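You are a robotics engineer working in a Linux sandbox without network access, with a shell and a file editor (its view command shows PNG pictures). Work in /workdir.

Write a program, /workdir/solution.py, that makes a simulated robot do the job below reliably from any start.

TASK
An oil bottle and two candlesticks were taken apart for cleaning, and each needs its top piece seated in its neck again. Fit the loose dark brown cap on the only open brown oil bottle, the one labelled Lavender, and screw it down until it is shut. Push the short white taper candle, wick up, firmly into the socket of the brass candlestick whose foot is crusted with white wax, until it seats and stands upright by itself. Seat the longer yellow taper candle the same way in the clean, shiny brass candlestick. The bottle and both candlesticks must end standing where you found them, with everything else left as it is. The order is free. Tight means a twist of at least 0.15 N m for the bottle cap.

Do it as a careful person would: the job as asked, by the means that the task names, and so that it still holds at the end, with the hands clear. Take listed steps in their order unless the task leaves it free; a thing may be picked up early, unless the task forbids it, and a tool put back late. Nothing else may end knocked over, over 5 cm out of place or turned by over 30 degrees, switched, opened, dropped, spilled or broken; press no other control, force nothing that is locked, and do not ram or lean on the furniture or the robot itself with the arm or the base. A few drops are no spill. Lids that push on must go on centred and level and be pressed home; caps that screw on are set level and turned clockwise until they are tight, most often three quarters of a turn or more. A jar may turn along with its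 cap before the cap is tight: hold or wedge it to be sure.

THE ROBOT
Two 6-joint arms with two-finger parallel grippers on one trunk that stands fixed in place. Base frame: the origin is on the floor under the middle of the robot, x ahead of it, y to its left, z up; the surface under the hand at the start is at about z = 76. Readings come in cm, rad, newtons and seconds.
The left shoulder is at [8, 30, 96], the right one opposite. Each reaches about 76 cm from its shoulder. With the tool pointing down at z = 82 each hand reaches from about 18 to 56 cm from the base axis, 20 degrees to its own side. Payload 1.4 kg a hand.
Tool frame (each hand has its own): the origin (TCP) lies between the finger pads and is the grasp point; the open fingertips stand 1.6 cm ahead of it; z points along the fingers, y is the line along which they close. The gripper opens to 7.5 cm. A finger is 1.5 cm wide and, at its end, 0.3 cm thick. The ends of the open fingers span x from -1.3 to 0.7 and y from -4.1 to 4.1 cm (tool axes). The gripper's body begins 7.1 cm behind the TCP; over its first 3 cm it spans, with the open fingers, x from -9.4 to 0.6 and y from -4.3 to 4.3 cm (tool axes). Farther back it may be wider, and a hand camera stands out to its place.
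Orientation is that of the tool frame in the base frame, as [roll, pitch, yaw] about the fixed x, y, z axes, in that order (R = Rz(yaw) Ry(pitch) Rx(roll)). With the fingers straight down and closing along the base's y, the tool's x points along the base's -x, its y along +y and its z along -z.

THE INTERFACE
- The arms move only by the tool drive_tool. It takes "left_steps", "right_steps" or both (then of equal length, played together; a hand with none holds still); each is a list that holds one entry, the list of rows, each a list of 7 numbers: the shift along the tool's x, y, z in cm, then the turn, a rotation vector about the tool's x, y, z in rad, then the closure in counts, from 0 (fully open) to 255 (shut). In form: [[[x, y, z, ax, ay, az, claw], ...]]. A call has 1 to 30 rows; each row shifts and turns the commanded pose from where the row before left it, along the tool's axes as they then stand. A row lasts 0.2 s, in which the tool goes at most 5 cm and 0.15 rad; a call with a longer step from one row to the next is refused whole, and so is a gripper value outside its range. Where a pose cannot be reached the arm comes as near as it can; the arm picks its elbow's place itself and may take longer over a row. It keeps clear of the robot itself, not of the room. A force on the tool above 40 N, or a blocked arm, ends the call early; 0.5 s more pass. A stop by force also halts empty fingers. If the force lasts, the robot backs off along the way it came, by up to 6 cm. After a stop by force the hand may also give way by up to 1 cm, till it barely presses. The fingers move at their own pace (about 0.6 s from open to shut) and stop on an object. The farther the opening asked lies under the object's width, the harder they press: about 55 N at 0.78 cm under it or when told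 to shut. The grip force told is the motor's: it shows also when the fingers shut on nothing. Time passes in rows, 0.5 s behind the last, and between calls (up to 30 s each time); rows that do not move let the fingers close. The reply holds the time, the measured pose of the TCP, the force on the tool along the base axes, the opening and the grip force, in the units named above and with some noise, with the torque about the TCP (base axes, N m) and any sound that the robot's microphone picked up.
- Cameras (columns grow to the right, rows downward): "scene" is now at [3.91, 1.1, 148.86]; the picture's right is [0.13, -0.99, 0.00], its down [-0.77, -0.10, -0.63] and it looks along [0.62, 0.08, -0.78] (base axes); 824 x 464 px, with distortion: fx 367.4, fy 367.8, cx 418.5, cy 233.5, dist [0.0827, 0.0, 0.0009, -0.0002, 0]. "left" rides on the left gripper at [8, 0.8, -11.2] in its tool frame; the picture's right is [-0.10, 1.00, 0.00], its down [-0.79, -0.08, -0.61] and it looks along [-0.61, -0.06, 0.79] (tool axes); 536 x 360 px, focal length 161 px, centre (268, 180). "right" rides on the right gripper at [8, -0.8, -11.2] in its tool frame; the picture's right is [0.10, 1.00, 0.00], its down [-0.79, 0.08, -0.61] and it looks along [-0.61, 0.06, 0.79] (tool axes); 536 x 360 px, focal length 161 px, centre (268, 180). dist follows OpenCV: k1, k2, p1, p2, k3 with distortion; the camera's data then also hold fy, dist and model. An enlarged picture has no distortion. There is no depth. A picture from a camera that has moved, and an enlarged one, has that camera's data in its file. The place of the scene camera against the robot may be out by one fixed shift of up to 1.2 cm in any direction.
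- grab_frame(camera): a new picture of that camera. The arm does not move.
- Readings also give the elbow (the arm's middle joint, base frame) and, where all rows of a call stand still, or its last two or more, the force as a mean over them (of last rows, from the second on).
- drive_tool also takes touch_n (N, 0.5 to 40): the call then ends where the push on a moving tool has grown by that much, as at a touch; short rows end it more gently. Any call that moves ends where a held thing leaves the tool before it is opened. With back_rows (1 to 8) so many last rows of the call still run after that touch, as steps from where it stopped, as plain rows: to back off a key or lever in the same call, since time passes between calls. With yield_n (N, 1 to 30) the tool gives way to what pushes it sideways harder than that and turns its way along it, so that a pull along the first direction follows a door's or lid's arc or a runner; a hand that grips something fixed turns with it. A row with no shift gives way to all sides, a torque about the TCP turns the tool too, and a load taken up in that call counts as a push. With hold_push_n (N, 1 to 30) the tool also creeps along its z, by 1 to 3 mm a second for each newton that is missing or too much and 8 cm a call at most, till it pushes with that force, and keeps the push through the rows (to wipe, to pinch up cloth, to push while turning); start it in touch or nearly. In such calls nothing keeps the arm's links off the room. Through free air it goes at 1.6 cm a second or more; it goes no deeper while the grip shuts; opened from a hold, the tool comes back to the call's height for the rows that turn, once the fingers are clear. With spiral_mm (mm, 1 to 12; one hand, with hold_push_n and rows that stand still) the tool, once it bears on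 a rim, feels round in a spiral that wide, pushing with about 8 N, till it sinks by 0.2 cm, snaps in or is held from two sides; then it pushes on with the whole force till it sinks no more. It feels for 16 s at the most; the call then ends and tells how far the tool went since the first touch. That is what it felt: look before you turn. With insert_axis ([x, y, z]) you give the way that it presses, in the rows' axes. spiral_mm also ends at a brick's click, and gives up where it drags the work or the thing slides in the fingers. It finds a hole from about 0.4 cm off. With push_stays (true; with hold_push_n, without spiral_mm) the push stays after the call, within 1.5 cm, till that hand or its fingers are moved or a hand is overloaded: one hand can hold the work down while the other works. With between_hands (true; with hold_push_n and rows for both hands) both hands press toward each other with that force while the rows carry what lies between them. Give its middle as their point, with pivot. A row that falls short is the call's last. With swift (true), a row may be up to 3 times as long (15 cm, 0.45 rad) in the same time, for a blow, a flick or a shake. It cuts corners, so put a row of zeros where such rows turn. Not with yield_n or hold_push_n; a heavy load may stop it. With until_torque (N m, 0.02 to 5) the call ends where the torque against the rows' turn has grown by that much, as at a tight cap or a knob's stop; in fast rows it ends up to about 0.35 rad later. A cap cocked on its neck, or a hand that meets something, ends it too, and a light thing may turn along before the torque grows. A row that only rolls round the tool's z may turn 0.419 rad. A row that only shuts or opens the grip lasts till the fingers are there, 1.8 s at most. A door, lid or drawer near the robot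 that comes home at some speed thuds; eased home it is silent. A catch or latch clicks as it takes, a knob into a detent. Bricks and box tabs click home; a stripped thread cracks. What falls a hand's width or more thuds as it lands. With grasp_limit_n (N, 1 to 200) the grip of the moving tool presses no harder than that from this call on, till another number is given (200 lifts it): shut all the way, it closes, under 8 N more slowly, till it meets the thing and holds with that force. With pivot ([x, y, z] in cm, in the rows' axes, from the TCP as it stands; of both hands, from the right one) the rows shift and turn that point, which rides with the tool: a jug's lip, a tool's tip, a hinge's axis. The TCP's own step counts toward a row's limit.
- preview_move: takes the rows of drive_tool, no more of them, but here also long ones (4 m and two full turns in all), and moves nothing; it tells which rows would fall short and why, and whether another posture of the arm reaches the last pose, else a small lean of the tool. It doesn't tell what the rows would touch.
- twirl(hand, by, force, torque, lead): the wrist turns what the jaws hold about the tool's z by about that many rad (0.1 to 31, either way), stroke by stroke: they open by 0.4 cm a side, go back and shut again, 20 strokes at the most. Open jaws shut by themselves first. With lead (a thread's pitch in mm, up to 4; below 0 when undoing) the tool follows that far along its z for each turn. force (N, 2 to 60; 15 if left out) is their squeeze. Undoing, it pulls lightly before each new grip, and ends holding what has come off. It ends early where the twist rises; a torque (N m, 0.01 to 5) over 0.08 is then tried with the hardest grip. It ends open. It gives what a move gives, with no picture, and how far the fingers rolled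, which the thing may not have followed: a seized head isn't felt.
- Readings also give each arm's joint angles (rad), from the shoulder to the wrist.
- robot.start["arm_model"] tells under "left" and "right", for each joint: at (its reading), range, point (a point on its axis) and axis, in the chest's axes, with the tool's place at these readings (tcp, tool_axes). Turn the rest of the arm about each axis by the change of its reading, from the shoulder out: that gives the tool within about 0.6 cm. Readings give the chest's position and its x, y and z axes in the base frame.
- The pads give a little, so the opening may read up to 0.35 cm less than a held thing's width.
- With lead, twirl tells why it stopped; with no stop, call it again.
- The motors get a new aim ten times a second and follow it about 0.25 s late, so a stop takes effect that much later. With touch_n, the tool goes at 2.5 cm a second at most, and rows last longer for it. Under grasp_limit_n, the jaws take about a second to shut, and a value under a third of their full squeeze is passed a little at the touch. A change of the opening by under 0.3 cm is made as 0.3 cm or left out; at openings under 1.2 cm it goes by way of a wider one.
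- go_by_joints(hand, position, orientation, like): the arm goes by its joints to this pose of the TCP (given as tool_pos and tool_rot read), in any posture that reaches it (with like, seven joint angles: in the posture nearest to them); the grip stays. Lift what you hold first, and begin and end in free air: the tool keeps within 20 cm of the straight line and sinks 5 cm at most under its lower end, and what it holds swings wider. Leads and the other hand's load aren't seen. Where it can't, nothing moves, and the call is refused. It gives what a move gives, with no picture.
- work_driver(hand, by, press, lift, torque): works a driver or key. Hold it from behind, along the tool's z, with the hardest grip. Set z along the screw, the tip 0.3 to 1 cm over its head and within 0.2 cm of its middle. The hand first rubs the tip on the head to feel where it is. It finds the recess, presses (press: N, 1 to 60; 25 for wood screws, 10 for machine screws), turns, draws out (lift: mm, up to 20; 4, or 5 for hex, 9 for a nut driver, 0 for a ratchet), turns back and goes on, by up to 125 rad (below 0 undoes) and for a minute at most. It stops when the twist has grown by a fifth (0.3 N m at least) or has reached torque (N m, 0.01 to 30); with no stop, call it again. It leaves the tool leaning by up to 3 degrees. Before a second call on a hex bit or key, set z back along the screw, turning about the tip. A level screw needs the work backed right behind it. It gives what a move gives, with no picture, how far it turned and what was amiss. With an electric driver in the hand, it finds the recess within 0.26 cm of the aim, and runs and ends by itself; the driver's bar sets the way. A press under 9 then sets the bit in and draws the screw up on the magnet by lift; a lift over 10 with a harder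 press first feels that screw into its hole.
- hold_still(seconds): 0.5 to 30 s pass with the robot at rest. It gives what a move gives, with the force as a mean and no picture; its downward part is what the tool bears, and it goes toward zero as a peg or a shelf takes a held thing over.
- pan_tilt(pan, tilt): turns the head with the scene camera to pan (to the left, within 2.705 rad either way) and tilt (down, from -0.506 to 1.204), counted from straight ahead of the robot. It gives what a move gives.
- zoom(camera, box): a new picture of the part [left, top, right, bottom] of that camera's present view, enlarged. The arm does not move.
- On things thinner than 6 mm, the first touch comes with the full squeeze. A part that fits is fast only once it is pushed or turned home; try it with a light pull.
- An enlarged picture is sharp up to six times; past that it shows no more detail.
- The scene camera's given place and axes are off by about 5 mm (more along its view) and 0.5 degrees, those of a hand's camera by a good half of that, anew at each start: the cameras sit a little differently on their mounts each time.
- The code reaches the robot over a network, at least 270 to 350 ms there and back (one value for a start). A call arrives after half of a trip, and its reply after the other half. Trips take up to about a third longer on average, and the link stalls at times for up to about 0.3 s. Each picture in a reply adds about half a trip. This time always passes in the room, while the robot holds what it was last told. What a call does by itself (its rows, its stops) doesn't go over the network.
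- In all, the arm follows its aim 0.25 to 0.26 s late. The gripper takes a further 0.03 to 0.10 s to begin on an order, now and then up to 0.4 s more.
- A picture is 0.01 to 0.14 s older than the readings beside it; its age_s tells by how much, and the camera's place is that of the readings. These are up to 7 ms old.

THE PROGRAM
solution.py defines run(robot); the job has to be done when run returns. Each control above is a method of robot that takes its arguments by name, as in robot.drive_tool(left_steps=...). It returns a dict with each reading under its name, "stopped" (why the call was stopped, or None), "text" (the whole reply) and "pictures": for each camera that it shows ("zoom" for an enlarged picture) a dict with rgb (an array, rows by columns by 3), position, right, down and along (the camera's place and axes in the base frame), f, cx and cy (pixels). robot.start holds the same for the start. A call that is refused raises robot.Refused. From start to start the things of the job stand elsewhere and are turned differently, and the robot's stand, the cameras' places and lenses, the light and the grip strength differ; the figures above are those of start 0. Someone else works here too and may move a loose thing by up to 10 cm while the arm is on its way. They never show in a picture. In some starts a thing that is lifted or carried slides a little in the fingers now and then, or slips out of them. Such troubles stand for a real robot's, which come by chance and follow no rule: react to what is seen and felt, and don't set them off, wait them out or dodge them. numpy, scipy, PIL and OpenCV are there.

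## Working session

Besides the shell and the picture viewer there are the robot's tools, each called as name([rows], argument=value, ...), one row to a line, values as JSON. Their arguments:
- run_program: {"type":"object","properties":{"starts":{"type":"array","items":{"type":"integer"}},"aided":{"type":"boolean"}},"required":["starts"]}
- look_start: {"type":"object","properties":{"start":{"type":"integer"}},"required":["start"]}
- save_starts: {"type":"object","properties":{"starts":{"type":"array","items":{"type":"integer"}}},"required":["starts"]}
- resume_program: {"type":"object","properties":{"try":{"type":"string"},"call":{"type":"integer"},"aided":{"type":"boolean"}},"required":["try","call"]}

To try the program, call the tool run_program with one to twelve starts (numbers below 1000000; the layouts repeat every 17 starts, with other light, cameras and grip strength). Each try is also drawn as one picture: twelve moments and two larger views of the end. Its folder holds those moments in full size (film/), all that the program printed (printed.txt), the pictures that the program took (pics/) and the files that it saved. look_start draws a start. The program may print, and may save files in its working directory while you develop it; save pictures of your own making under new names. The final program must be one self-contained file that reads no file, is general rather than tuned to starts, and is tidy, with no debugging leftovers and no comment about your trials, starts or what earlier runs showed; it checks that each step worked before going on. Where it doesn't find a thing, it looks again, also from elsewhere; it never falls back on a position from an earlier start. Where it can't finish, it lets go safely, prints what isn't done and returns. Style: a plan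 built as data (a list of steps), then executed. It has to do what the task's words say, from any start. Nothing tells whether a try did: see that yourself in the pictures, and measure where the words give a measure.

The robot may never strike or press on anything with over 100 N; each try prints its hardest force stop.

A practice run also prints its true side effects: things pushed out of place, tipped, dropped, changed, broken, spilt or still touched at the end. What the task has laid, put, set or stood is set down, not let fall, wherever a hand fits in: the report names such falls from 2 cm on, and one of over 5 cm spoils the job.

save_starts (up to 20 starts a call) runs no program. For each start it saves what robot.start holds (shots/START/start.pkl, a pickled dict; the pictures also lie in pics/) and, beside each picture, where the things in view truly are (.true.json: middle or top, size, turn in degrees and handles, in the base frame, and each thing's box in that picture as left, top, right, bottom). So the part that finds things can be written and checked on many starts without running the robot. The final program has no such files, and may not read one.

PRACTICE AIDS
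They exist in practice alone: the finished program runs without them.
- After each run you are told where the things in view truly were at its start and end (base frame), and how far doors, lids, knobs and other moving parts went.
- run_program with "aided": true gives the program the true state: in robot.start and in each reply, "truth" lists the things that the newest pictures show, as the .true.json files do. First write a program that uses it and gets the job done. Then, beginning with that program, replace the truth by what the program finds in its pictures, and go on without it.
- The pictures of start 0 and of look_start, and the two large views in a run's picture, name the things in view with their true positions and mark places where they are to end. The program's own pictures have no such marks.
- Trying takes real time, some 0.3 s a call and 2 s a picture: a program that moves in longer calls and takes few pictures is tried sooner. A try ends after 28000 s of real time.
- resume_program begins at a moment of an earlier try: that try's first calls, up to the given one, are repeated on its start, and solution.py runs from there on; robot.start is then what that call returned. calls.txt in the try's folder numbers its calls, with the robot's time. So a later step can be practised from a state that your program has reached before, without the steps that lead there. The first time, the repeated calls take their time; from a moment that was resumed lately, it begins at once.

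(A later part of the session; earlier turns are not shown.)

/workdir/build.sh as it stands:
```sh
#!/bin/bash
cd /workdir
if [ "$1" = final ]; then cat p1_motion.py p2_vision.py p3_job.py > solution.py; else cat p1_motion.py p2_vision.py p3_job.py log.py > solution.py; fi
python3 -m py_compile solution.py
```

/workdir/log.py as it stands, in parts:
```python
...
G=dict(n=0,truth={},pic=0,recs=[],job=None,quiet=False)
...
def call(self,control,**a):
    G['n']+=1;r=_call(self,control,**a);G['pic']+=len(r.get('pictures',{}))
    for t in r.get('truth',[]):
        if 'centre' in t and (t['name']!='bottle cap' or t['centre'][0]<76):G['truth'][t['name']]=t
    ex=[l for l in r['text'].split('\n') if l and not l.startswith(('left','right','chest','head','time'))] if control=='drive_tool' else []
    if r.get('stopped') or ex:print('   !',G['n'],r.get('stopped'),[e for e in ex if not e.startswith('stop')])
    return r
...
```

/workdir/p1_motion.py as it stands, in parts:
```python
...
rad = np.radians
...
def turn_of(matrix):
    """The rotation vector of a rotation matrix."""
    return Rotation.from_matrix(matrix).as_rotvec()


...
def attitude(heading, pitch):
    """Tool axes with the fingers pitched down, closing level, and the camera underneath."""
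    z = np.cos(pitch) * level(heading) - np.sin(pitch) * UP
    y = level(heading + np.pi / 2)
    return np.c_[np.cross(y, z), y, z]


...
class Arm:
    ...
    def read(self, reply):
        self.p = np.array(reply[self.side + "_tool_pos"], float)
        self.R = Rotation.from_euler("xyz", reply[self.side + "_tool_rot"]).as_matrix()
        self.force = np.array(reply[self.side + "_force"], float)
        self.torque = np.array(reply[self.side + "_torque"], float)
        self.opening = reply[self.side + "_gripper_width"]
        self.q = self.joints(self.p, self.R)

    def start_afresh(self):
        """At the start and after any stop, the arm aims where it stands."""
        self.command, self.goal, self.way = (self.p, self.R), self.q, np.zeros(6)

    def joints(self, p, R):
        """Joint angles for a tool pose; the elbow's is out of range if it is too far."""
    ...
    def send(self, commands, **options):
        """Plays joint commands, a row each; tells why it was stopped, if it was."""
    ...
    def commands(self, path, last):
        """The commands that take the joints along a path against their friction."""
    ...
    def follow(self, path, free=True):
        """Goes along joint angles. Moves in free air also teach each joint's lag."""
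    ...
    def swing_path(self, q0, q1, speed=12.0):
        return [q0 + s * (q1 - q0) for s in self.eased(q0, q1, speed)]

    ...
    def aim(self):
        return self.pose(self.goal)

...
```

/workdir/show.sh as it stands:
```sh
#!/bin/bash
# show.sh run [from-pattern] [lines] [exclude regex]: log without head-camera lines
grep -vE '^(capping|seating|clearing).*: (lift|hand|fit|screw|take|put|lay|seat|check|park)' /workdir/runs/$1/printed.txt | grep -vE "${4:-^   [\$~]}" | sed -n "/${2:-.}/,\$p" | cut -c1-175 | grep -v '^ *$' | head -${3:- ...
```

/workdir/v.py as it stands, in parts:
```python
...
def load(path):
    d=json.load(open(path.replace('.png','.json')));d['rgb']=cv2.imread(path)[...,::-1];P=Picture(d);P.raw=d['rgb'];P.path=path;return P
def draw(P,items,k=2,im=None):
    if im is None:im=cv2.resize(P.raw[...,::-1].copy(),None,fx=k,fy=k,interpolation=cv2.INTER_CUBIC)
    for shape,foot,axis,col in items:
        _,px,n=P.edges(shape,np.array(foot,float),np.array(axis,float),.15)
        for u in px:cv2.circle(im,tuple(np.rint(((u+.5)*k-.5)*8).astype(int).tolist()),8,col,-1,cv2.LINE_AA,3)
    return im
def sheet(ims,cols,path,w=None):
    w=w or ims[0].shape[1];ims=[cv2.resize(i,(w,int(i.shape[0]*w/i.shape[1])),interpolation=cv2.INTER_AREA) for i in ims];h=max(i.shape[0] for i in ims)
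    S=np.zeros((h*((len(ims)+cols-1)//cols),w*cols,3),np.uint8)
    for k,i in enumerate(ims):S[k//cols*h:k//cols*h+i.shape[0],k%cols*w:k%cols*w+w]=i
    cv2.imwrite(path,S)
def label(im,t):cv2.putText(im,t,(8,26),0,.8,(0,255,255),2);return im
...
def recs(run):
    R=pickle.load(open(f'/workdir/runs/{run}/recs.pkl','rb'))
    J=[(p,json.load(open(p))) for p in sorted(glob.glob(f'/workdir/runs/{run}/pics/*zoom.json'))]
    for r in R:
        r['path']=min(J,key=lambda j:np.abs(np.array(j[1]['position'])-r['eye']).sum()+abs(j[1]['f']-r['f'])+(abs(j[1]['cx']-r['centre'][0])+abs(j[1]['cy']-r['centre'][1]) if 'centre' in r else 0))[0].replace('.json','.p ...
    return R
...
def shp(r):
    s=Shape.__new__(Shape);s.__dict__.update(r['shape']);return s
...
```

View /workdir/view/a.png

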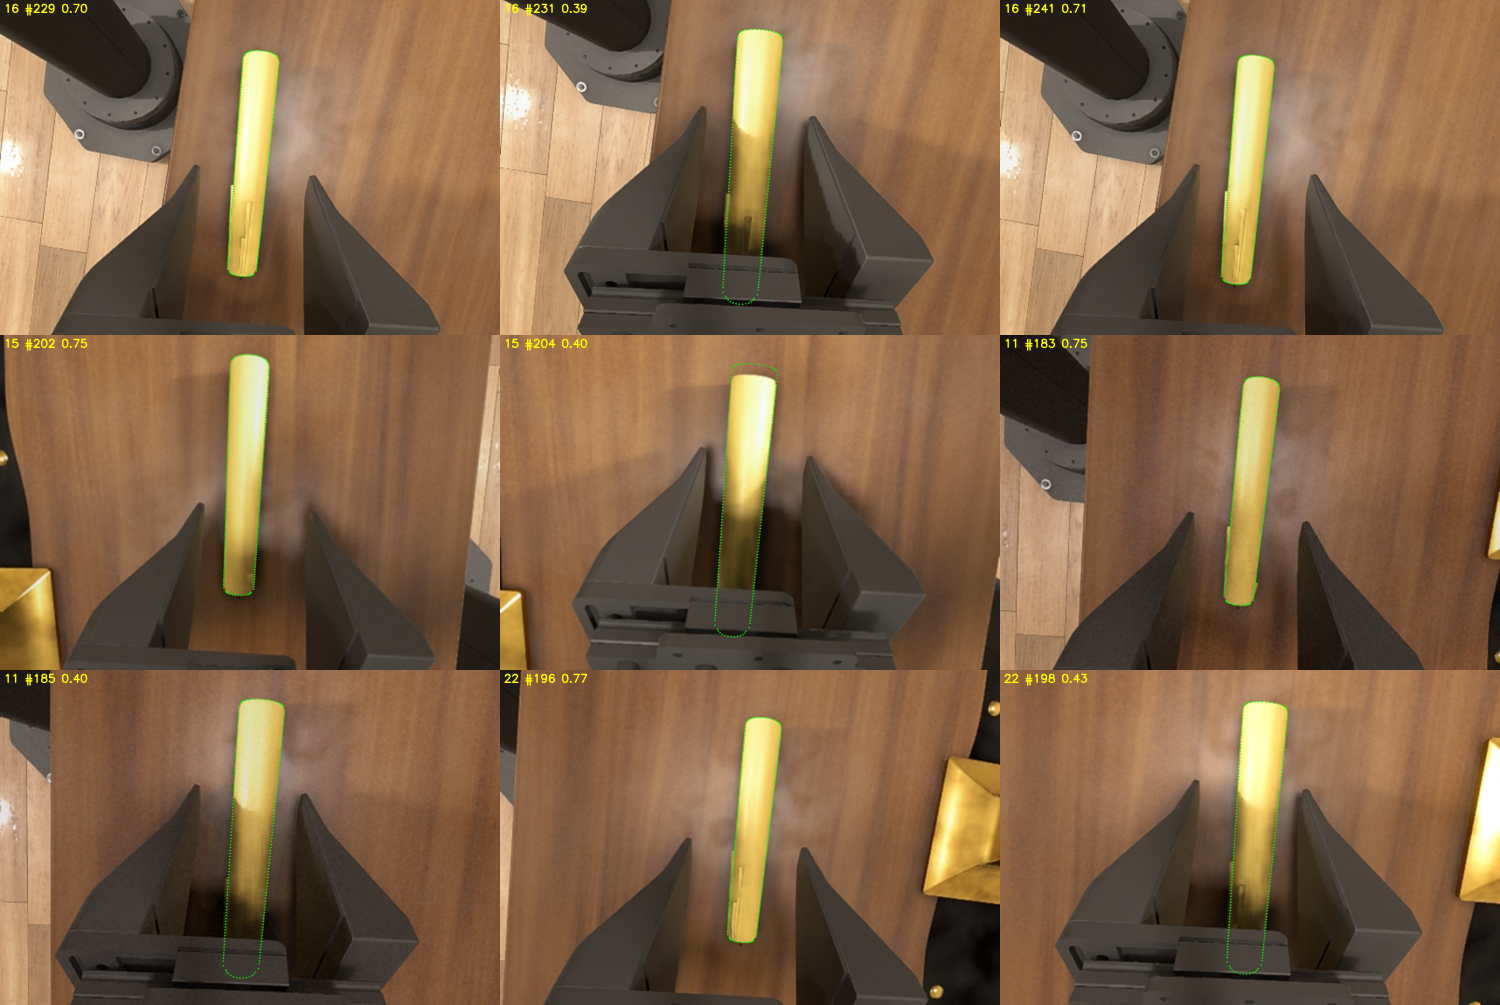

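```bash
cd /workdir && ls runs/031_start12 | head -30 | tr '\n' ' '; sed -n '184,192p' runs/031_start12/calls.txt | cut -c1-200; ./show.sh 031_start12 'lift_candle call 18' 6 '^XXX'; echo; ./show.sh 031_start11 take_back 28 '^XXX'; echo;  ./show.sh 031_start16 fit_cap 40 '^XXX'
```

```text
calls.txt film film.png pics printed.txt recs.pkl solution.py state_0.pkl state_106.pkl state_112.pkl state_122.pkl state_134.pkl state_143.pkl state_159.pkl state_167.pkl state_179.pkl state_188.pkl state_19.pkl state_197.pkl state_205.pkl state_221.pkl state_30.pkl state_39.pkl state_52.pkl state_96.pkl 184 365.8 s drive_tool
185 366.3 s zoom
186 368.2 s drive_tool
187 369.7 s drive_tool
188 371.6 s drive_tool
189 375.9 s drive_tool
190 377.5 s drive_tool
191 379.7 s drive_tool
192 384.5 s drive_tool

-- take_back call 96 t 178.2
   #99 cap           0.73 mid [35.6  16.23 93.42] moved [-0.07 -0.1  -0.14] lean [1.3 2.5] turned 0.4 | [36.0, 16.4, 93.5] y-176 t1
   #101 cap           0.68 mid [35.67 16.26 93.44] moved [0.07 0.03 0.01] lean [1.1 2.6] turned 0.2 | [36.0, 16.4, 93.5] y-176 t1
   grip left [35.7  16.51 93.81] 2.59
capping the oil bottle: the right arm does not reach [31.1  8.8 88.7]
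-- put_back call 104 t 189.1
   #106 cap           0.52 mid [41.54  8.23 88.41] moved [-0.06  0.04  0.18] lean [13.1 -8.3] turned 2.9 | [42.0, 8.6, 88.2] y178 t13
   #106 oil bottle    0.39 mid [40.8   8.67 84.97] moved [-0.02 -0.05  0.07] lean [10.9 -7.6] turned 0.3 | [41.4, 9.2, 84.8] y160 t13
capping the oil bottle: the oil bottle is not seen where it was
-- put_back call 108 t 196.9
   #110 cap           0.58 mid [45.52  2.55 85.9 ] moved [ 0.08 -0.13 -0.1 ] lean [4.2 2.6] turned 2.4 | [45.8, 2.4, 85.7] y175 t2
   #110 oil bottle    0.44 mid [45.28  2.39 82.28] moved [-0.03 -0.03 -0.1 ] lean [3.3 1.9] turned 0.3 | [45.6, 2.4, 82.1] y157 t2
   cap height 6.53
   ~contact left [45.37  3.05 84.01] off [-0.04 -0.04  0.34] [45.5, 2.7, 83.6] y175 t2 [45.4, 2.6, 80.0] y157 t2
-- check_bottle call 113 t 204.8
   $118 oil bottle    0.65 mid [44.82  1.61 80.  ] moved [-0.22 -0.99  0.  ] lean [0.2 0. ] turned 0.2 | [45.3, 2.6, 80.0] y157 t0
   $118 cap           0.60 mid [44.9   1.64 83.54] moved [0.08 0.04 0.04] lean [0.2 0.2] turned 0.3 | [45.3, 2.6, 83.5] y175 t0
   $121 white candle  0.78 mid [45.15 23.96 77.05] moved [-0. -0.  0.] lean [-179.6   -0.1] turned 0.1 | [45.7, 25.0, 77.0] y-90 t91
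   $122 yellow candle 0.85 mid [ 43.23 -26.85  77.05] moved [-0.01  0.    0.  ] lean [-179.8   -0.2] turned 0.2 | [43.5, -26.0, 77.0] y-90 t91
   $123 waxy candlest 0.75 mid [60.41 16.08 83.9 ] moved [-0.   -0.01 -0.  ] lean [0.1 0.1] turned 0.1 | [61.0, 17.0, 83.9] y-90 t0
   $124 shiny candles 0.72 mid [ 60.66 -18.73  83.9 ] moved [-0.01 -0.01 -0.  ] lean [0.1 0. ] turned 0.1 | [61.0, -18.0, 83.9] y-90 t0
-- turn_candle call 124 t 220.7
   #127 white candle  0.86 mid [45.24 24.55 77.19] moved [0.09 0.59 0.14] lean [-177.9    0.9] turned 2.0 | [45.7, 25.0, 77.0] y-90 t91
   #129 white candle  0.83 mid [45.47 24.9  77.19] moved [ 0.23  0.34 -0.01] lean [-177.6    1.4] turned 0.6 | [45.7, 25.0, 77.0] y-90 t91
   grip left [45.48 24.81 77.83] 1.82
   ~contact left [43.56 23.77 77.67] off [-0.09 -0.21  0.24] [43.8, 23.4, 77.0] y172 t90 [61.0, 17.0, 83.9] y-90 t0
   ~contact left [43.57 23.76 77.65] off [-0.08 -0.22  0.62] [43.8, 23.4, 77.0] y172 t90 [61.0, 17.0, 83.9] y-90 t0
-- lift_candle call 137 t 251.3

-- fit_cap call 39 t 88.1
   #44 cap           0.60 mid [34.4  16.54 98.35] moved [-0.08 -0.13  0.35] lean [-10.5   8.2] turned 1.1 | [34.5, 15.5, 99.4] y-102 t19
   #44 oil bottle    0.61 mid [34.76 16.39 90.31] moved [-0.21  0.05  0.  ] lean [2.5 0.7] turned 0.8 | [35.7, 15.1, 91.3] y108 t3
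   #46 cap           0.64 mid [34.37 16.8  96.  ] moved [0.06 0.02 0.01] lean [-9.7  7.2] turned 0.5 | [34.5, 15.8, 97.0] y-101 t17
   #46 oil bottle    0.64 mid [34.96 16.38 90.37] moved [ 0.2  -0.03  0.06] lean [2.5 0.8] turned 0.1 | [35.7, 15.1, 91.3] y108 t3
   ~contact left [34.27 17.06 95.67] off [-0.02 -0.03  0.08] [34.6, 15.8, 96.2] y-100 t17 [35.7, 15.1, 91.3] y108 t3
   ~contact left [34.98 16.63 95.45] off [-0.37  0.09  0.  ] [35.3, 15.4, 95.9] y-100 t17 [35.9, 14.9, 90.9] y107 t3
   ~contact left [35.48 16.48 95.63] off [-0.25  0.15  0.5 ] [35.7, 15.2, 95.3] y-100 t0 [35.9, 14.8, 90.2] y107 t4
   ~contact left [35.34 16.47 95.06] off [ 0.33 -0.21  0.61] [35.7, 15.2, 95.0] y-100 t5 [35.9, 14.8, 89.8] y107 t4
   hook depth -0.64 [35.7, 15.2, 95.0] y-100 t5 [35.9, 14.8, 89.8] y107 t4
   #55 cap           0.64 mid [34.93 16.64 97.22] moved [ 0.14 -0.08 -0.16] lean [-10.    8.2] turned 0.7 | [34.9, 15.7, 98.3] y-101 t17
   #55 oil bottle    0.58 mid [34.93 16.21 89.73] moved [-0.15 -0.04 -0.02] lean [3.3 1.6] turned 0.3 | [35.8, 15.0, 90.7] y108 t3
   #57 cap           0.61 mid [34.57 16.67 95.7 ] moved [0.   0.04 0.05] lean [-9.1  8. ] turned 0.1 | [34.6, 15.8, 96.7] y-101 t16
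   #57 oil bottle    0.73 mid [35.05 16.13 89.71] moved [ 0.13 -0.09 -0.03] lean [3.3 1.6] turned 0.1 | [35.8, 15.0, 90.7] y108 t3
   ~contact left [34.28 17.01 95.11] off [-0.06  0.04  0.07] [34.6, 15.8, 95.6] y-101 t16 [35.8, 15.0, 90.7] y108 t3
   ~contact left [35.09 16.5  94.97] off [-0.31  0.08  0.08] [35.4, 15.4, 95.4] y-101 t16 [36.2, 14.7, 90.4] y107 t3
   ~contact left [35.49 16.31 95.16] off [-0.33  0.12  0.55] [35.8, 15.1, 94.8] y-100 t1 [36.1, 14.6, 89.6] y107 t4
   ~contact left [35.4  16.41 94.64] off [ 0.32 -0.12  0.71] [35.7, 15.2, 94.5] y-100 t4 [36.0, 14.6, 89.4] y107 t5
   hook depth -0.56 [35.7, 15.2, 94.5] y-100 t4 [36.0, 14.6, 89.4] y107 t5
   #67 cap           0.63 mid [35.17 16.45 96.96] moved [ 0.15 -0.11 -0.14] lean [-7.9  7.6] turned 1.1 | [35.0, 15.6, 98.1] y-101 t16
   #67 oil bottle    0.62 mid [35.15 16.02 89.51] moved [-0.04 -0.   -0.07] lean [3.4 1.8] turned 0.1 | [36.0, 14.9, 90.6] y108 t3
   #69 cap           0.66 mid [34.81 16.55 95.53] moved [ 0.02 -0.   -0.01] lean [-9.   8.1] turned 0.1 | [34.6, 15.8, 96.7] y-101 t17
   #69 oil bottle    0.68 mid [35.19 16.01 89.49] moved [ 0.06 -0.04 -0.04] lean [3.5 1.8] turned 0.1 | [36.0, 14.9, 90.6] y108 t3
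   ~contact left [34.23 17.01 94.92] off [-0.07  0.02 -0.04] [34.5, 15.8, 95.4] y-101 t17 [35.9, 14.9, 90.6] y108 t3
   ~contact left [34.99 16.65 94.92] off [-0.37  0.21  0.11] [35.3, 15.5, 95.4] y-101 t16 [36.1, 14.8, 90.4] y107 t3
   ~contact left [35.39 16.4  95.17] off [-0.44  0.21  0.58] [35.7, 15.2, 94.8] y-100 t2 [36.1, 14.7, 89.7] y107 t4
   ~contact left [35.33 16.45 94.61] off [ 0.25 -0.08  0.71] [35.7, 15.2, 94.5] y-100 t5 [36.0, 14.7, 89.4] y107 t5
   hook depth -0.41 [35.7, 15.2, 94.5] y-100 t5 [36.0, 14.7, 89.4] y107 t5
   #77 cap           0.64 mid [34.67 16.77 97.2 ] moved [-0.25  0.11  0.2 ] lean [-6.9  8.1] turned 1.7 | [34.7, 15.8, 98.2] y-101 t17
   #77 oil bottle    0.59 mid [35.03 16.15 89.54] moved [-0.14  0.13  0.11] lean [3.7 1.7] turned 0.3 | [35.9, 14.9, 90.5] y108 t3
   #79 cap           0.64 mid [34.74 16.87 95.59] moved [-0.01  0.01 -0.01] lean [-8.1  7.8] turned 0.5 | [34.8, 16.1, 96.6] y-100 t18
   #79 oil bottle    0.67 mid [35.1  16.03 89.54] moved [ 0.1  -0.14 -0.02] lean [3.5 1.7] turned 0.2 | [35.9, 14.9, 90.5] y108 t3
   ~contact left [34.58 16.89 94.76] off [ 0.1   0.02 -0.05] [34.8, 15.7, 95.4] y-100 t19 [35.9, 15.0, 90.5] y108 t3
   ~contact left [35.33 16.32 94.56] off [-0.21  0.   -0.1 ] [35.6, 15.2, 95.1] y-101 t18 [36.0, 14.9, 90.5] y107 t3
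   ~contact left [35.78 16.09 94.76] off [-0.16 -0.01  0.39] [36.1, 14.9, 94.5] y-100 t1 [36.1, 14.8, 90.6] y107 t1
   ~contact left [35.38 16.33 94.23] off [ 0.18 -0.1   0.54] [35.7, 15.1, 94.2] y-100 t4 [35.9, 14.9, 90.3] y108 t4
   hook depth 0.71 [35.7, 15.1, 94.2] y-100 t4 [35.9, 14.9, 90.3] y108 t4
   #86 cap           0.68 mid [35.65 16.02 93.56] moved [ 0.14 -0.01 -0.13] lean [1.9 1.5] turned 1.4 | [35.7, 15.1, 94.2] y-100 t4
   #86 oil bottle    0.64 mid [35.46 15.87 89.53] moved [0.01 0.02 0.23] lean [3.1 2.5] turned 0.2 | [35.9, 14.9, 90.3] y108 t4
   cap height 6.94
```

```bash
cd /workdir && grep -A12 -E 'lift_candle call (17|18)' runs/031_start12/printed.txt | cut -c1-170 | head -14; ./show.sh 031_start15 fit_cap 32 '^XXX'; ls runs/031_start12/film; python3 - <<'EOF'
from v import *
ims=[]
for run in ['031_start12','031_start11','031_start14']:
    R=[r for r in recs(run) if r['step']=='seat_candle' and r['eye'][2]<135]
    for n in sorted({r['n'] for r in R})[-2:]:
        rs=[r for r in R if r['n']==n]
        P=load(rs[0]['path']);im=draw(P,[(shp(r),r['out'][1],r['out'][2],(0,255,0)) for r in rs]);ims.append(label(im[:, 200:880].copy(),f"{run[-2:]} #{n} "+' '.join('%.2f'%r['out'][0] for r in rs)))
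sheet(ims[:9],3,'view/a.png',450)
EOF
```

```text
-- lift_candle call 179 t 351.1
   #183 yellow candle 0.74 mid [ 43.04 -16.18  76.7 ] moved [ 0.35 -0.51  0.28] lean [-84.3  -1.8] turned 1.9 | [42.6, -16.0, 77.0] y9 t91
   #185 yellow candle 0.44 mid [ 43.   -16.03  76.71] moved [-0.05  0.15  0.02] lean [-83.9  -2.5] turned 0.8 | [42.6, -16.0, 77.0] y9 t91
   grip right [ 42.63 -14.15  78.13] 1.86
seating the yellow candle: seat it
-- seat_candle call 188 t 371.6
   ! 189 stopped in row 18 (right hand): the held thing left the tool; the commanded pose is now the measured one []
seating the yellow candle: the right arm was stopped: stopped in row 18 (right hand): the held thing left the tool; the commanded pose is now the measured one
   $195 shiny candles 0.64 mid [60.11 -7.76 83.9 ] moved [0. 0. 0.] lean [-0.1  0. ] turned 0.1 | [61.0, -8.0, 83.9] y-90 t0
-- search call 195 t 385.9
   $197 yellow candle 0.55 mid [ 39.61 -18.85  77.05] moved [-0.   -0.01 -0.  ] lean [113.4   0.1] turned 2.6 | [40.9, -19.2, 77.0] y-155 t91
   $197 yellow candle 0.65 mid [ 39.61 -18.94  77.05] moved [ 0.  -0.1  0. ] lean [-65.5   0. ] turned 1.5 | [40.9, -19.2, 77.0] y-155 t91
seating the yellow candle: lift it
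-- fit_cap call 39 t 83.6
   #44 cap           0.66 mid [34.35 16.74 98.46] moved [-0.02 -0.22 -0.  ] lean [-11.    6.9] turned 0.7 | [34.6, 16.6, 98.4] y-86 t14
   #44 oil bottle    0.63 mid [35.15 16.22 90.63] moved [ 0.24 -0.28 -0.01] lean [0.8 1.5] turned 0.8 | [35.7, 16.1, 90.4] y-2 t1
   #46 cap           0.67 mid [34.62 16.75 96.77] moved [ 0.02  0.01 -0.01] lean [-11.5   7.9] turned 0.4 | [34.8, 16.7, 96.7] y-86 t15
   #46 oil bottle    0.68 mid [35.12 16.27 90.63] moved [-0.03  0.03 -0.01] lean [1.  1.1] turned 0.4 | [35.7, 16.1, 90.4] y-2 t1
   ~contact left [34.44 17.01 96.07] off [ 0.11  0.01 -0.08] [34.9, 16.8, 95.3] y-86 t14 [35.7, 16.1, 90.3] y-2 t1
   ~contact left [35.18 16.61 95.98] off [-0.22  0.15 -0.06] [35.6, 16.4, 95.2] y-85 t13 [36.1, 15.9, 90.2] y-3 t1
   ~contact left [35.87 16.24 95.99] off [-0.01  0.04  0.26] [36.2, 16.1, 95.1] y-85 t2 [36.1, 15.9, 89.9] y-3 t1
   ~contact left [35.7  16.46 95.64] off [ 0.54 -0.09  0.61] [36.0, 16.2, 94.7] y-85 t2 [35.9, 15.9, 89.6] y-2 t2
   hook depth 0.11 [36.0, 16.2, 94.7] y-85 t2 [35.9, 15.9, 89.6] y-2 t2
   #55 cap           0.67 mid [34.78 16.84 97.78] moved [-0.01  0.03 -0.07] lean [-10.9   8.1] turned 0.1 | [35.0, 16.8, 97.7] y-86 t14
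   #55 oil bottle    0.63 mid [35.27 16.13 90.32] moved [-0.01 -0.04  0.08] lean [1.7 1.8] turned 0.2 | [35.9, 16.0, 90.0] y-2 t1
   #57 cap           0.66 mid [34.9  16.7  96.27] moved [ 0.03 -0.    0.06] lean [-10.8   7.9] turned 0.2 | [35.1, 16.7, 96.3] y-86 t14
   #57 oil bottle    0.71 mid [35.25 16.14 90.26] moved [-0.01  0.   -0.07] lean [1.6 1.4] turned 0.3 | [35.9, 16.0, 90.0] y-2 t1
   ~contact left [34.51 16.97 95.74] off [ 0.02  0.08 -0.06] [35.0, 16.7, 95.0] y-86 t14 [35.9, 16.0, 90.0] y-2 t1
   ~contact left [35.42 16.45 95.76] off [-0.14  0.11  0.08] [35.9, 16.2, 95.0] y-85 t13 [36.3, 15.8, 89.9] y-3 t1
   ~contact left [35.99 16.17 95.74] off [-0.05  0.09  0.37] [36.2, 16.0, 94.8] y-85 t3 [36.2, 15.7, 89.7] y-3 t2
   ~contact left [35.76 16.35 95.31] off [ 0.45 -0.07  0.64] [36.1, 16.1, 94.4] y-85 t2 [36.1, 15.8, 89.3] y-3 t2
   hook depth 0.21 [36.1, 16.1, 94.4] y-85 t2 [36.1, 15.8, 89.3] y-3 t2
   #65 cap           0.64 mid [34.76 16.58 97.83] moved [-0.04 -0.03  0.04] lean [-10.4   7.6] turned 0.4 | [35.0, 16.5, 97.8] y-85 t14
   #65 oil bottle    0.65 mid [35.5  15.97 90.17] moved [ 0.13 -0.14 -0.05] lean [1.4 2. ] turned 0.6 | [36.1, 15.9, 89.9] y-3 t1
   #67 cap           0.63 mid [34.94 16.52 96.08] moved [-0.03  0.02 -0.03] lean [-11.1   8.5] turned 0.2 | [35.2, 16.5, 96.0] y-86 t15
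   #67 oil bottle    0.75 mid [35.5  16.02 90.12] moved [ 0.01  0.03 -0.05] lean [1.  2.3] turned 0.5 | [36.0, 15.9, 90.0] y-3 t1
   ~contact left [34.85 16.76 95.65] off [ 0.09 -0.1   0.03] [35.3, 16.5, 94.9] y-85 t15 [36.0, 16.0, 89.9] y-3 t1
   ~contact left [35.54 16.33 95.38] off [-0.29  0.02 -0.15] [36.0, 16.1, 94.6] y-85 t14 [36.1, 15.9, 89.9] y-3 t1
   ~contact left [35.99 16.11 95.22] off [-0.32  0.06  0.02] [36.3, 16.0, 94.3] y-85 t4 [36.1, 15.9, 90.0] y-3 t1
   ~contact left [35.59 16.49 94.75] off [-0.    0.11  0.25] [35.9, 16.2, 93.8] y-85 t2 [35.9, 16.1, 89.9] y-2 t2
   hook depth 1.16 [35.9, 16.2, 93.8] y-85 t2 [35.9, 16.1, 89.9] y-2 t2
   #73 cap           0.72 mid [35.63 16.29 93.95] moved [ 0.07 -0.   -0.03] lean [0.5 2.3] turned 0.9 | [35.9, 16.2, 93.8] y-85 t2
   #73 oil bottle    0.75 mid [35.58 16.08 89.96] moved [-0.04 -0.02 -0.08] lean [-0.   3.2] turned 0.3 | [35.9, 16.1, 89.9] y-2 t2
   cap height 6.89
-- screw_cap call 73 t 145.1
00_0s.png
01_23s.png
02_57s.png
03_85s.png
04_111s.png
05_143s.png
06_190s.png
07_225s.png
08_269s.png
09_318s.png
10_386s.png
11_452s.png
```

View /workdir/view/a.png

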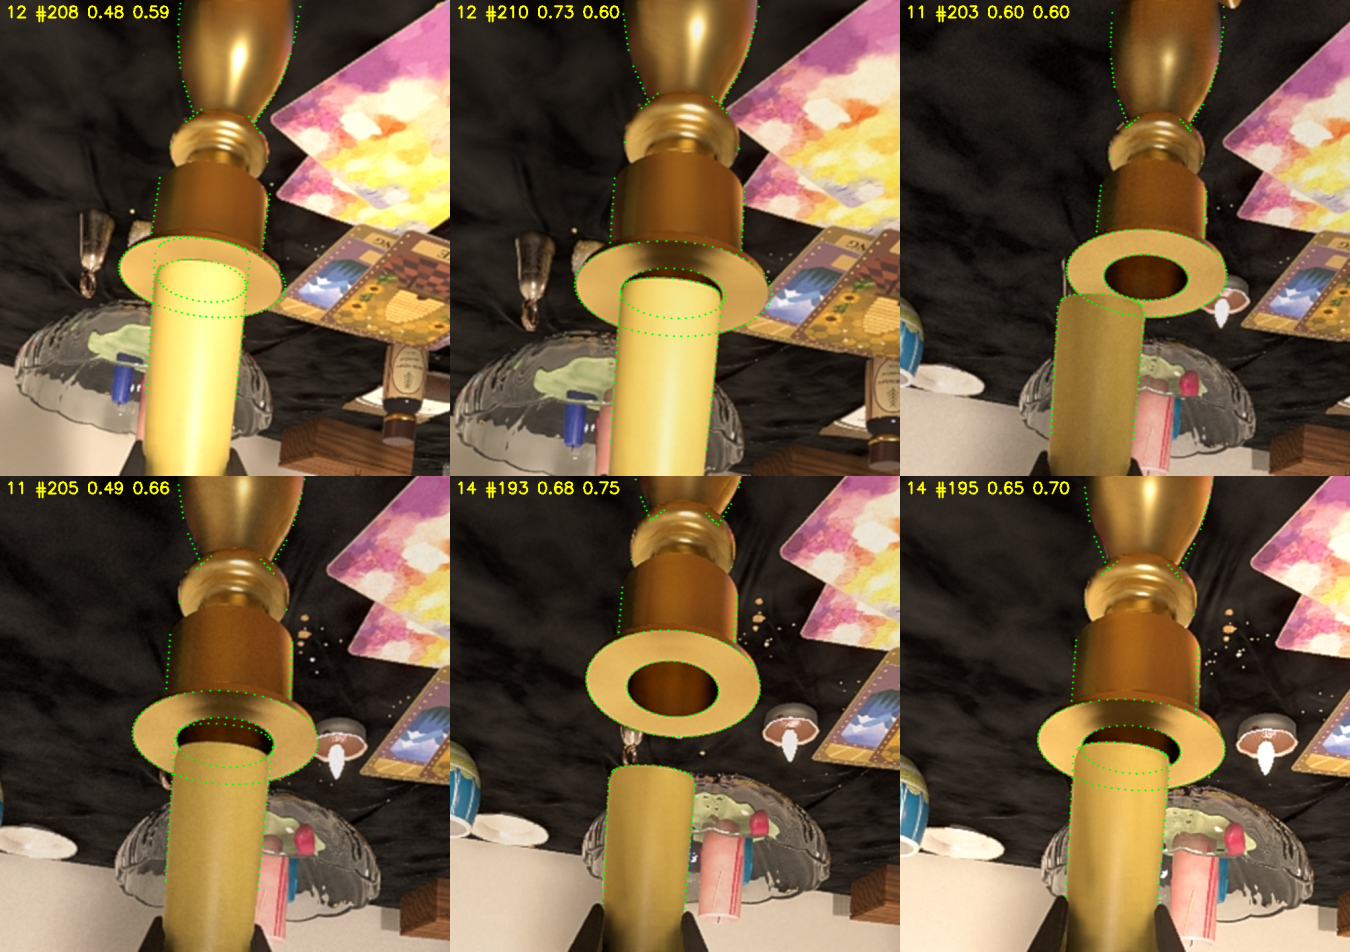

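```bash
cd /workdir && cat > st.py <<'EOF'
import pickle,sys,glob,re,numpy as np
src=''.join(open(f'/workdir/{f}').read() for f in ('p1_motion.py','p2_vision.py','p3_job.py'));exec(src)
np.set_printoptions(precision=2,suppress=True,linewidth=190)
class Un(pickle.Unpickler):
    def persistent_load(s,k):return None if k=='robot' else globals()[k]
def state(run,n):return Un(open(f'/workdir/runs/{run}/state_{n}.pkl','rb')).load()[0]
if __name__=='__main__':
  for run in sys.argv[1:]:
    for n in sorted(int(re.findall(r'_(\d+).pkl',p)[0]) for p in glob.glob(f'/workdir/runs/{run}/state_*.pkl')):
        d=state(run,n)
        print(run,n,*[f"{a.side[0]} off {a.p-a.aim()[0]} lagmid {(a.lag.mean(0)*1e3).round().astype(int)}" for a in d['arms']])
EOF
python3 st.py 031_start12 031_start100 | cut -c5-
```

```text
start12 0 l off [-0.  0.  0.] lagmid [0 0 0 0 0 0] r off [0. 0. 0.] lagmid [0 0 0 0 0 0]
start12 19 l off [-0.28  0.09 -0.37] lagmid [-1 -1 -7  2  0 -1] r off [-0.08 -0.13 -0.22] lagmid [ 0  0 -2  2 -1 -2]
start12 30 l off [ 0.1  -0.05  0.19] lagmid [ 0  1 -7  3  0 -1] r off [ 0.16 -0.1  -0.24] lagmid [ 0 -2 -2  0  0 -1]
start12 39 l off [ 0.   -0.09 -0.05] lagmid [-1  1 -4  2 -1 -1] r off [-0.1   0.13 -0.41] lagmid [-1 -2 -2 -3  1  1]
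start12 52 l off [ 0.31  0.07 -0.01] lagmid [ 1  0  1 -1  1  2] r off [-0.08 -0.22 -1.  ] lagmid [ 0 -3 -3 -7  0 -1]
start12 96 l off [-0.06  0.06  0.16] lagmid [ 3  4 -6  1  2  3] r off [ 0.11 -0.19 -1.02] lagmid [ 0 -3 -3 -7  0 -1]
start12 106 l off [ 0.13  0.19 -0.08] lagmid [ 3  3 -6  1  1  2] r off [ 0.29 -0.14  0.18] lagmid [-2 -3 -1 -6 -2 -2]
start12 112 l off [-0.03 -0.23  0.1 ] lagmid [ 2  5 -9  2  1  1] r off [ 0.28 -0.19  0.3 ] lagmid [-2 -3 -1 -6 -2 -2]
start12 122 l off [ 0.02  0.03 -0.16] lagmid [ 2  4 -9  2  1  0] r off [ 0.29 -0.2   0.35] lagmid [-2 -3 -1 -6 -2 -2]
start12 134 l off [ 0.25 -0.04  0.2 ] lagmid [ 1  2 -6  2  2  2] r off [ 0.3  -0.26  0.47] lagmid [-2 -3 -1 -6 -2 -2]
start12 143 l off [ 0.05  0.01 -0.16] lagmid [ 1 -3 -1 -2  0  4] r off [ 0.29 -0.3   0.51] lagmid [-2 -3 -1 -6 -2 -2]
start12 159 l off [0.23 0.16 0.51] lagmid [ 2  0 -4 -3  4  1] r off [ 0.31 -0.3   0.58] lagmid [-2 -3 -1 -6 -2 -2]
start12 167 l off [0.02 0.29 0.29] lagmid [ 2  1 -3 -2  4  3] r off [ 0.31 -0.3   0.59] lagmid [-2 -3 -1 -6 -2 -2]
start12 179 l off [0.02 0.4  0.45] lagmid [ 2  1 -3 -2  4  3] r off [ 0.17 -0.11 -0.18] lagmid [-1  0 -1 -2  3  0]
start12 188 l off [-0.01  0.36  0.57] lagmid [ 2  1 -3 -2  4  3] r off [-0.05  0.36 -0.03] lagmid [  3   2   4 -10   1   1]
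start12 197 l off [ 0.01 -0.01 -0.01] lagmid [ 2  1 -3 -2  4  3] r off [0.17 0.07 0.34] lagmid [ 1  5  3 -9  0  0]
start12 205 l off [ 0.   -0.02 -0.02] lagmid [ 2  1 -3 -2  4  3] r off [-1.01  0.46 -0.54] lagmid [  3   6   4 -19  -2   5]
start12 221 l off [-0.01 -0.02 -0.02] lagmid [ 2  1 -3 -2  4  3] r off [0.4  0.08 0.59] lagmid [  2  -3   4 -14   1   3]
start100 0 l off [-0.  0.  0.] lagmid [0 0 0 0 0 0] r off [0. 0. 0.] lagmid [0 0 0 0 0 0]
start100 21 l off [-0.1   0.13 -0.38] lagmid [ 0 -2  2 -1 -3 -1] r off [-0.  0.  0.] lagmid [ 0  1 -1  0 -2 -3]
start100 41 l off [-0.06  0.09 -0.29] lagmid [ 0  0  2 -2 -2 -2] r off [-0.  0.  0.] lagmid [ 0  1 -1  0 -2 -3]
start100 59 l off [-0.13  0.21 -0.35] lagmid [-2 -1  0 -3 -2 -1] r off [-0.  0.  0.] lagmid [ 0  1 -1  0 -2 -3]
start100 70 l off [ 0.11 -0.04  0.18] lagmid [-1  0  0 -3 -1 -1] r off [-0.12 -0.03 -0.29] lagmid [ 0 -2  0  1  1 -1]
start100 79 l off [ 0.19 -0.09  0.17] lagmid [-2 -2  2 -1 -2 -3] r off [-0.23 -0.22 -0.46] lagmid [ 0 -2 -1 -1  1 -1]
start100 93 l off [-0.04  0.11 -0.03] lagmid [-2 -1  2 -3 -3 -1] r off [-0.19 -0.21 -1.04] lagmid [ 0 -3 -1 -5  0 -1]
start100 136 l off [-0.06 -0.01  0.03] lagmid [-3  7 -9  3 -1 -1] r off [-0.48  0.13 -1.06] lagmid [ 0 -3 -1 -5  0 -1]
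start100 145 l off [-0.05 -0.06 -0.19] lagmid [-3  7 -8  2 -2 -2] r off [0.03 0.05 0.13] lagmid [ 1 -3 -1 -4  0 -2]
start100 151 l off [-0.21  0.09 -0.54] lagmid [ -2   7 -13   3  -2  -1] r off [0.03 0.   0.2 ] lagmid [ 1 -3 -1 -4  0 -2]
start100 161 l off [-0.2  -0.08  0.06] lagmid [ -1   8 -13   2  -1  -1] r off [ 0.01 -0.01  0.26] lagmid [ 1 -3 -1 -4  0 -2]
start100 172 l off [ 0.14 -0.03  0.12] lagmid [  0   7 -13   7   0   1] r off [ 0.04 -0.07  0.36] lagmid [ 1 -3 -1 -4  0 -2]
start100 181 l off [ 0.   -0.17 -0.09] lagmid [ 1  7 -8  1  0  0] r off [ 0.03 -0.1   0.43] lagmid [ 1 -3 -1 -4  0 -2]
start100 197 l off [ 0.02 -0.12  0.4 ] lagmid [  0  10 -13   4   0  -1] r off [ 0.03 -0.11  0.48] lagmid [ 1 -3 -1 -4  0 -2]
start100 205 l off [-0.1   0.21  0.31] lagmid [  1  11 -13   5   0   0] r off [ 0.04 -0.11  0.47] lagmid [ 1 -3 -1 -4  0 -2]
start100 218 l off [-0.09  0.28  0.42] lagmid [  1  11 -13   5   0   0] r off [ 0.14  0.07 -0.12] lagmid [ 1 -1 -1 -3  0  1]
start100 227 l off [-0.1   0.3   0.46] lagmid [  1  11 -13   5   0   0] r off [-0.05 -0.12 -0.3 ] lagmid [ 1  0  0 -6  4  0]
start100 243 l off [-0.08  0.31  0.52] lagmid [  1  11 -13   5   0   0] r off [0.33 0.06 0.47] lagmid [ 1 -3 -5 -2  2  0]
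```

```bash
cd /workdir && cat > x.py <<'EOF'
def experiment(J):
    A=J.body.left
    def dither():
        q=A.joints(*A.command);A.send([q+s*a for a in np.linspace(.035,0,11) for s in (1,-1)]+[q]*2)
        print('   dither: off',A.p-A.command[0],np.degrees(turn_of(A.R@A.command[1].T)))
    r=J.body.call('preview_move',left_steps=[[[0,0,0,0,0,0,0]]]);print(r['text'][:400])
    r=J.body.call('preview_move',left_steps=[[[-90,0,0,0,0,0,0]]]);print(r['text'][:500])
    P=[(np.array([36,28,98.]),attitude(0,rad(110))),(np.array([52,22,102.]),attitude(rad(-10),rad(32)))]
    A.follow(A.swing_path(A.q,A.joints(*P[0])));dither()
    for k in range(2):
        print('stop',A.send(A.commands(A.swing_path(A.q,A.joints(*P[1])),A.q),until_torque=0.02),A.p)
        if k==0:dither()
        p,R=A.p,A.R
        r=J.body.call('go_by_joints',hand='left',position=[float(v) for v in p],orientation=[float(v) for v in Rotation.from_matrix(R).as_euler('xyz')],like=J.body.reply['left_joint angles'])
        print('gbj',r['time_s'],A.p-p,[l for l in r['text'].split('\n') if not l.startswith(('left','right','chest','head'))])
        A.command=(p,R);dither()
        A.follow(A.swing_path(A.q,A.joints(*P[0])));dither()
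EOF
echo '{"exp":"x.py"}' > dev.json; ./build.sh
```

```text
(no output)
```

run_program(starts=[0], aided=true)

```text
start 0: the program ran to its end; ended at 76 s after 18 calls; force stops 0; side effects: none; picture: runs/032_start0/film.png
truly, at the start (base frame, cm): lavender oil bottle middle [42.3, 12.9, 80.0], turned 140.0 degrees; white taper candle middle [40.7, 35.0, 77.0], turned -90.0 degrees; waxy candlestick socket top [56.0, 27.0, 89.6], turned -89.0 degrees; yellow taper candle middle [38.5, -16.0, 77.0], turned -90.0 degrees; brass candlestick socket top [56.0, -8.0, 89.6], turned -97.0 degrees; bottle cap middle [39.0, 18.0, 77.1], turned -90.0 degrees; waxy candlestick middle [56.0, 27.0, 83.9], turned -90.0 degrees; trust card middle [62.0, -32.6, 76.9], its own corners [[54.8, -27.9, 76.8], [55.0, -37.5, 76.8], [69.2, -37.3, 76.9], [69.0, -27.6, 76.9]], 100% lying open; moss card middle [62.0, -32.5, 76.8], its own corners [[54.8, -27.8, 76.8], [55.0, -37.5, 76.8], [69.2, -37.2, 76.8], [69.0, -27.5, 76.8]], 100% lying open; frost card middle [62.0, -32.5, 76.3], its own corners [[54.8, -27.7, 76.2], [55.0, -37.4, 76.2], [69.2, -37.2, 76.2], [69.0, -27.5, 76.2]], 100% lying open; brass candlestick middle [56.0, -8.0, 83.9], turned -90.0 degrees; marbled listen card middle [62.5, -46.5, 76.1], its own corners [[54.9, -42.4, 76.0], [55.9, -52.1, 76.0], [70.1, -50.6, 76.0], [69.1, -40.9, 76.0]], 100% lying open; shelter card middle [61.4, 51.1, 76.2], its own corners [[54.0, 55.5, 76.1], [54.6, 45.8, 76.1], [68.8, 46.7, 76.1], [68.2, 56.4, 76.1]], 100% lying open; purple stone middle [62.5, 51.0, 77.0], turned 145.0 degrees; marbled begin card middle [61.4, 5.9, 76.1], its own corners [[55.5, 12.1, 76.0], [53.4, 2.6, 76.0], [67.3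, -0.4, 76.0], [69.3, 9.1, 76.1]], 100% lying open; marbled breathe card middle [64.4, 7.3, 76.0], its own corners [[56.7, 11.1, 76.0], [58.1, 1.5, 76.0], [72.1, 3.5, 76.0], [70.7, 13.1, 76.0]], 100% lying open
truly, at the end (base frame, cm): lavender oil bottle middle [42.3, 12.9, 80.0], turned 140.0 degrees; white taper candle middle [40.7, 35.0, 77.0], turned -90.0 degrees; yellow taper candle middle [38.5, -16.0, 77.0], turned -90.0 degrees; brass candlestick socket top [56.0, -8.0, 89.6], turned -97.0 degrees; bottle cap middle [39.0, 18.0, 77.1], turned -90.0 degrees; waxy candlestick middle [56.0, 27.0, 83.9], turned -90.0 degrees; trust card middle [62.0, -32.6, 76.9], its own corners [[54.8, -27.9, 76.8], [55.0, -37.5, 76.8], [69.2, -37.3, 76.9], [69.0, -27.6, 76.9]], 100% lying open; moss card middle [62.0, -32.5, 76.8], its own corners [[54.8, -27.8, 76.8], [55.0, -37.5, 76.8], [69.2, -37.2, 76.8], [69.0, -27.5, 76.8]], 100% lying open; frost card middle [62.0, -32.5, 76.3], its own corners [[54.8, -27.7, 76.2], [55.0, -37.4, 76.2], [69.2, -37.2, 76.2], [69.0, -27.5, 76.2]], 100% lying open; brass candlestick middle [56.0, -8.0, 83.9], turned -90.0 degrees; marbled listen card middle [62.5, -46.5, 76.1], its own corners [[54.9, -42.4, 76.0], [55.9, -52.1, 76.0], [70.1, -50.6, 76.0], [69.1, -40.9, 76.0]], 100% lying open; marbled begin card middle [61.4, 5.9, 76.1], its own corners [[55.5, 12.1, 76.0], [53.4, 2.6, 76.0], [67.3, -0.4, 76.0], [69.3, 9.1, 76.1]], 100% lying open; shelter card middle [61.4, 51.1, 76.2], its own corners [[54.0, 55.5, 76.1], [54.6, 45.8, 76.1], [68.8, 46.7, 76.1], [68.2, 56.4, 76.1]], 100% lying open; purple stone middle [62.5, 51.0, 77.0], turned 145.0 degrees; marbled breathe card middle [64.4, 7.3, 76.0], its own corners [[56.7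, 11.1, 76.0], [58.1, 1.5, 76.0], [72.1, 3.5, 76.0], [70.7, 13.1, 76.0]], 100% lying open; lighter trigger middle [75.4, -28.4, 76.9], slid to -0.0 (shut 0.0, open 0.9)
truly, parts that move: lighter trigger slides from 0 (shut) to 9 (open) mm: -0 at the start, -0 to -0 on the way, -0 at the end
                                                                                                                                                                                                                                                                                                                                                                                                                                                                                                                                                                                                                                                                                                                                                                                                                                                                                                                                                                                                                                                                                                                                                                                                                                                                                                                                                                                                                                                                                                                                                                                                                                                                                                                                                                                                                                                                                                                                                                                                                                                                                                                                                                                      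                                                                                                                                                                                                                                                                                                                                                                                                            .
```

```bash
cd /workdir && cut -c1-300 runs/032_start0/printed.txt | grep -v '^\. '
```

```text
every row is in reach
left hand would fall short: row 1 (row 1: joint 4 at its end (1 is at the shoulder); short by 77.5 cm and 0.0 rad; no clear posture reaches the last pose from here)
   dither: off [ 0.02  0.09 -0.07] [ 0.1   0.   -0.14]
stop None [ 51.95  22.06 101.97]
   dither: off [-0.05  0.03 -0.17] [0.27 0.19 0.11]
gbj 26.7 [-0.03  0.01 -0.06] ['time_s: 26.7']
   dither: off [-0.02  0.05 -0.01] [ 0.09 -0.02  0.03]
   dither: off [ 0.05  0.06 -0.13] [-0.07 -0.18 -0.18]
stop None [ 51.8   21.97 101.96]
gbj 56.1 [ 0.02  0.03 -0.08] ['time_s: 56.1']
   dither: off [ 0.03 -0.   -0.04] [-0.04  0.12 -0.1 ]
   dither: off [ 0.02  0.02 -0.01] [-0.12  0.02 -0.08]
calls 18 pics 0
```

```bash
cd /workdir && cat > x.py <<'EOF'
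def experiment(J):
    A=J.body.right;r=G['robot'].start;print(r['stopped'],r['time_s'],[l for l in r['text'].split('\n') if not l.startswith(('left','chest','head'))])
    for a in J.arms:a.read(r);a.start_afresh()
    print('at',A.p,np.degrees(A.q))
    def dither():
        q=A.joints(*A.command);A.send([q+s*a for a in np.linspace(.035,0,11) for s in (1,-1)]+[q]*2)
        print('   dither: off',A.p-A.command[0],np.degrees(turn_of(A.R@A.command[1].T)))
    dither()
    p,R=A.p,A.R
    r=J.body.call('go_by_joints',hand='right',position=[float(v) for v in p],orientation=[float(v) for v in Rotation.from_matrix(R).as_euler('xyz')],like=J.body.reply['right_joint angles'])
    print('gbj',r['time_s'],A.p-p,r['right_gripper_width'])
    A.command=(p,R);dither()
EOF
echo '{"exp":"x.py","resume":["031_start12",188]}' > dev.json; ./build.sh
```

```text
(no output)
```

resume_program(try="031_start12", call=189, aided=true)

```text
start 12: the program ran to its end; ended at 394 s after 5 calls; force stops 0; side effects: none; picture: runs/033_start12/film.png
truly, at the start (base frame, cm): lavender oil bottle middle [45.3, 10.9, 80.0], turned -37.0 degrees; white taper candle middle [45.7, 35.0, 77.0], turned -90.0 degrees; waxy candlestick socket top [61.0, 27.0, 89.6], turned -89.0 degrees; yellow taper candle middle [43.5, -16.0, 77.0], turned -90.0 degrees; brass candlestick socket top [61.0, -8.0, 89.6], turned -97.0 degrees; bottle cap middle [44.0, 18.0, 77.1], turned -90.0 degrees; waxy candlestick middle [61.0, 27.0, 83.9], turned -90.0 degrees; trust card middle [67.0, -32.6, 76.9], its own corners [[59.8, -27.9, 76.8], [60.0, -37.5, 76.8], [74.2, -37.3, 76.9], [74.0, -27.6, 76.9]], 100% lying open; moss card middle [67.0, -32.5, 76.8], its own corners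 [[59.8, -27.8, 76.8], [60.0, -37.5, 76.8], [74.2, -37.2, 76.8], [74.0, -27.5, 76.8]], 100% lying open; ember card middle [66.9, -32.5, 76.5], its own corners [[59.8, -27.7, 76.4], [59.9, -37.4, 76.4], [74.1, -37.2, 76.5], [74.0, -27.5, 76.4]], 100% lying open; frost card middle [67.0, -32.5, 76.3], its own corners [[59.8, -27.7, 76.2], [60.0, -37.4, 76.2], [74.2, -37.2, 76.2], [74.0, -27.5, 76.2]], 100% lying open; brass candlestick middle [61.0, -8.0, 83.9], turned -90.0 degrees; marbled listen card middle [67.5, -46.5, 76.1], its own corners [[59.9, -42.4, 76.0], [60.9, -52.1, 76.0], [75.1, -50.6, 76.0], [74.1, -40.9, 76.0]], 100% lying open; shelter card middle [66.4, 51.1, 76.2], its own corners [[59.0, 55.5, 76.1], [59.6, 45.8, 76.1], [73.8, 46.7, 76.1], [73.2, 56.4, 76.1]], 100% lying open; purple stone middle [67.5, 51.0, 77.0], turned 145.0 degrees; marbled begin card middle [66.4, 5.9, 76.1], its own corners [[60.5, 12.1, 76.0], [58.4, 2.6, 76.0], [72.3, -0.4, 76.0], [74.3, 9.1, 76.1]], 100% lying open
truly, at the end (base frame, cm): lavender oil bottle middle [44.6, 11.2, 80.0], turned -43.0 degrees; white taper candle middle [61.0, 27.0, 93.8], turned 81.0 degrees; waxy candlestick socket top [61.0, 27.0, 89.6], turned -88.0 degrees; yellow taper candle middle [40.9, -19.2, 77.0], turned -155.0 degrees; brass candlestick socket top [61.0, -8.0, 89.6], turned -97.0 degrees; brass candlestick middle [61.0, -8.0, 83.9], turned -90.0 degrees; bottle cap middle [44.6, 11.2, 83.5], turned 165.0 degrees; marbled begin card middle [66.4, 5.9, 76.1], its own corners [[60.5, 12.1, 76.0], [58.4, 2.6, 76.0], [72.3, -0.4, 76.0], [74.3, 9.1, 76.1]], 100% lying open; marbled breathe card middle [69.4, 7.3, 76.0], its own corners [[61.7, 11.1, 76.0], [63.1, 1.5, 76.0], [77.1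, 3.5, 76.0], [75.7, 13.1, 76.0]], 100% lying open; moss card middle [67.0, -32.5, 76.8], its own corners [[59.8, -27.8, 76.8], [60.0, -37.5, 76.8], [74.2, -37.2, 76.8], [74.0, -27.5, 76.8]], 100% lying open; trust card middle [67.0, -32.6, 76.9], its own corners [[59.8, -27.9, 76.8], [60.0, -37.5, 76.8], [74.2, -37.3, 76.9], [74.0, -27.6, 76.9]], 100% lying open; breeze card middle [67.0, -32.5, 76.8], its own corners [[59.7, -27.9, 76.7], [60.0, -37.5, 76.7], [74.2, -37.1, 76.7], [73.9, -27.5, 76.7]], 100% lying open; orchard card middle [67.0, -32.5, 76.7], its own corners [[59.8, -27.8, 76.7], [60.0, -37.5, 76.7], [74.2, -37.2, 76.7], [74.0, -27.5, 76.7]], 100% lying open; gate card middle [67.0, -32.5, 76.7], its own corners [[59.9, -27.8, 76.6], [60.0, -37.4, 76.6], [74.2, -37.2, 76.6], [74.1, -27.5, 76.6]], 100% lying open; ember card middle [66.9, -32.5, 76.5], its own corners [[59.8, -27.7, 76.4], [59.9, -37.4, 76.4], [74.1, -37.2, 76.5], [74.0, -27.5, 76.4]], 100% lying open; tide card middle [67.0, -32.5, 76.6], its own corners [[59.8, -27.8, 76.6], [60.0, -37.5, 76.6], [74.2, -37.2, 76.6], [74.0, -27.5, 76.6]], 100% lying open
                                                                                                                                                                                                                                                                                                                                                                                                                                                                                                                                                                                                                                                                                                                                                                                                                                                                                                                                                                                                                                                                                                                                                                                                                                                                                           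                                                                                                                                                                                                                                                                                                                                                                                                                                                                                                                                                                                                                                                                                                                                                                                                                                                                                                                                                                                                                                                                                                                                                                                                                                                                                                       .
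```

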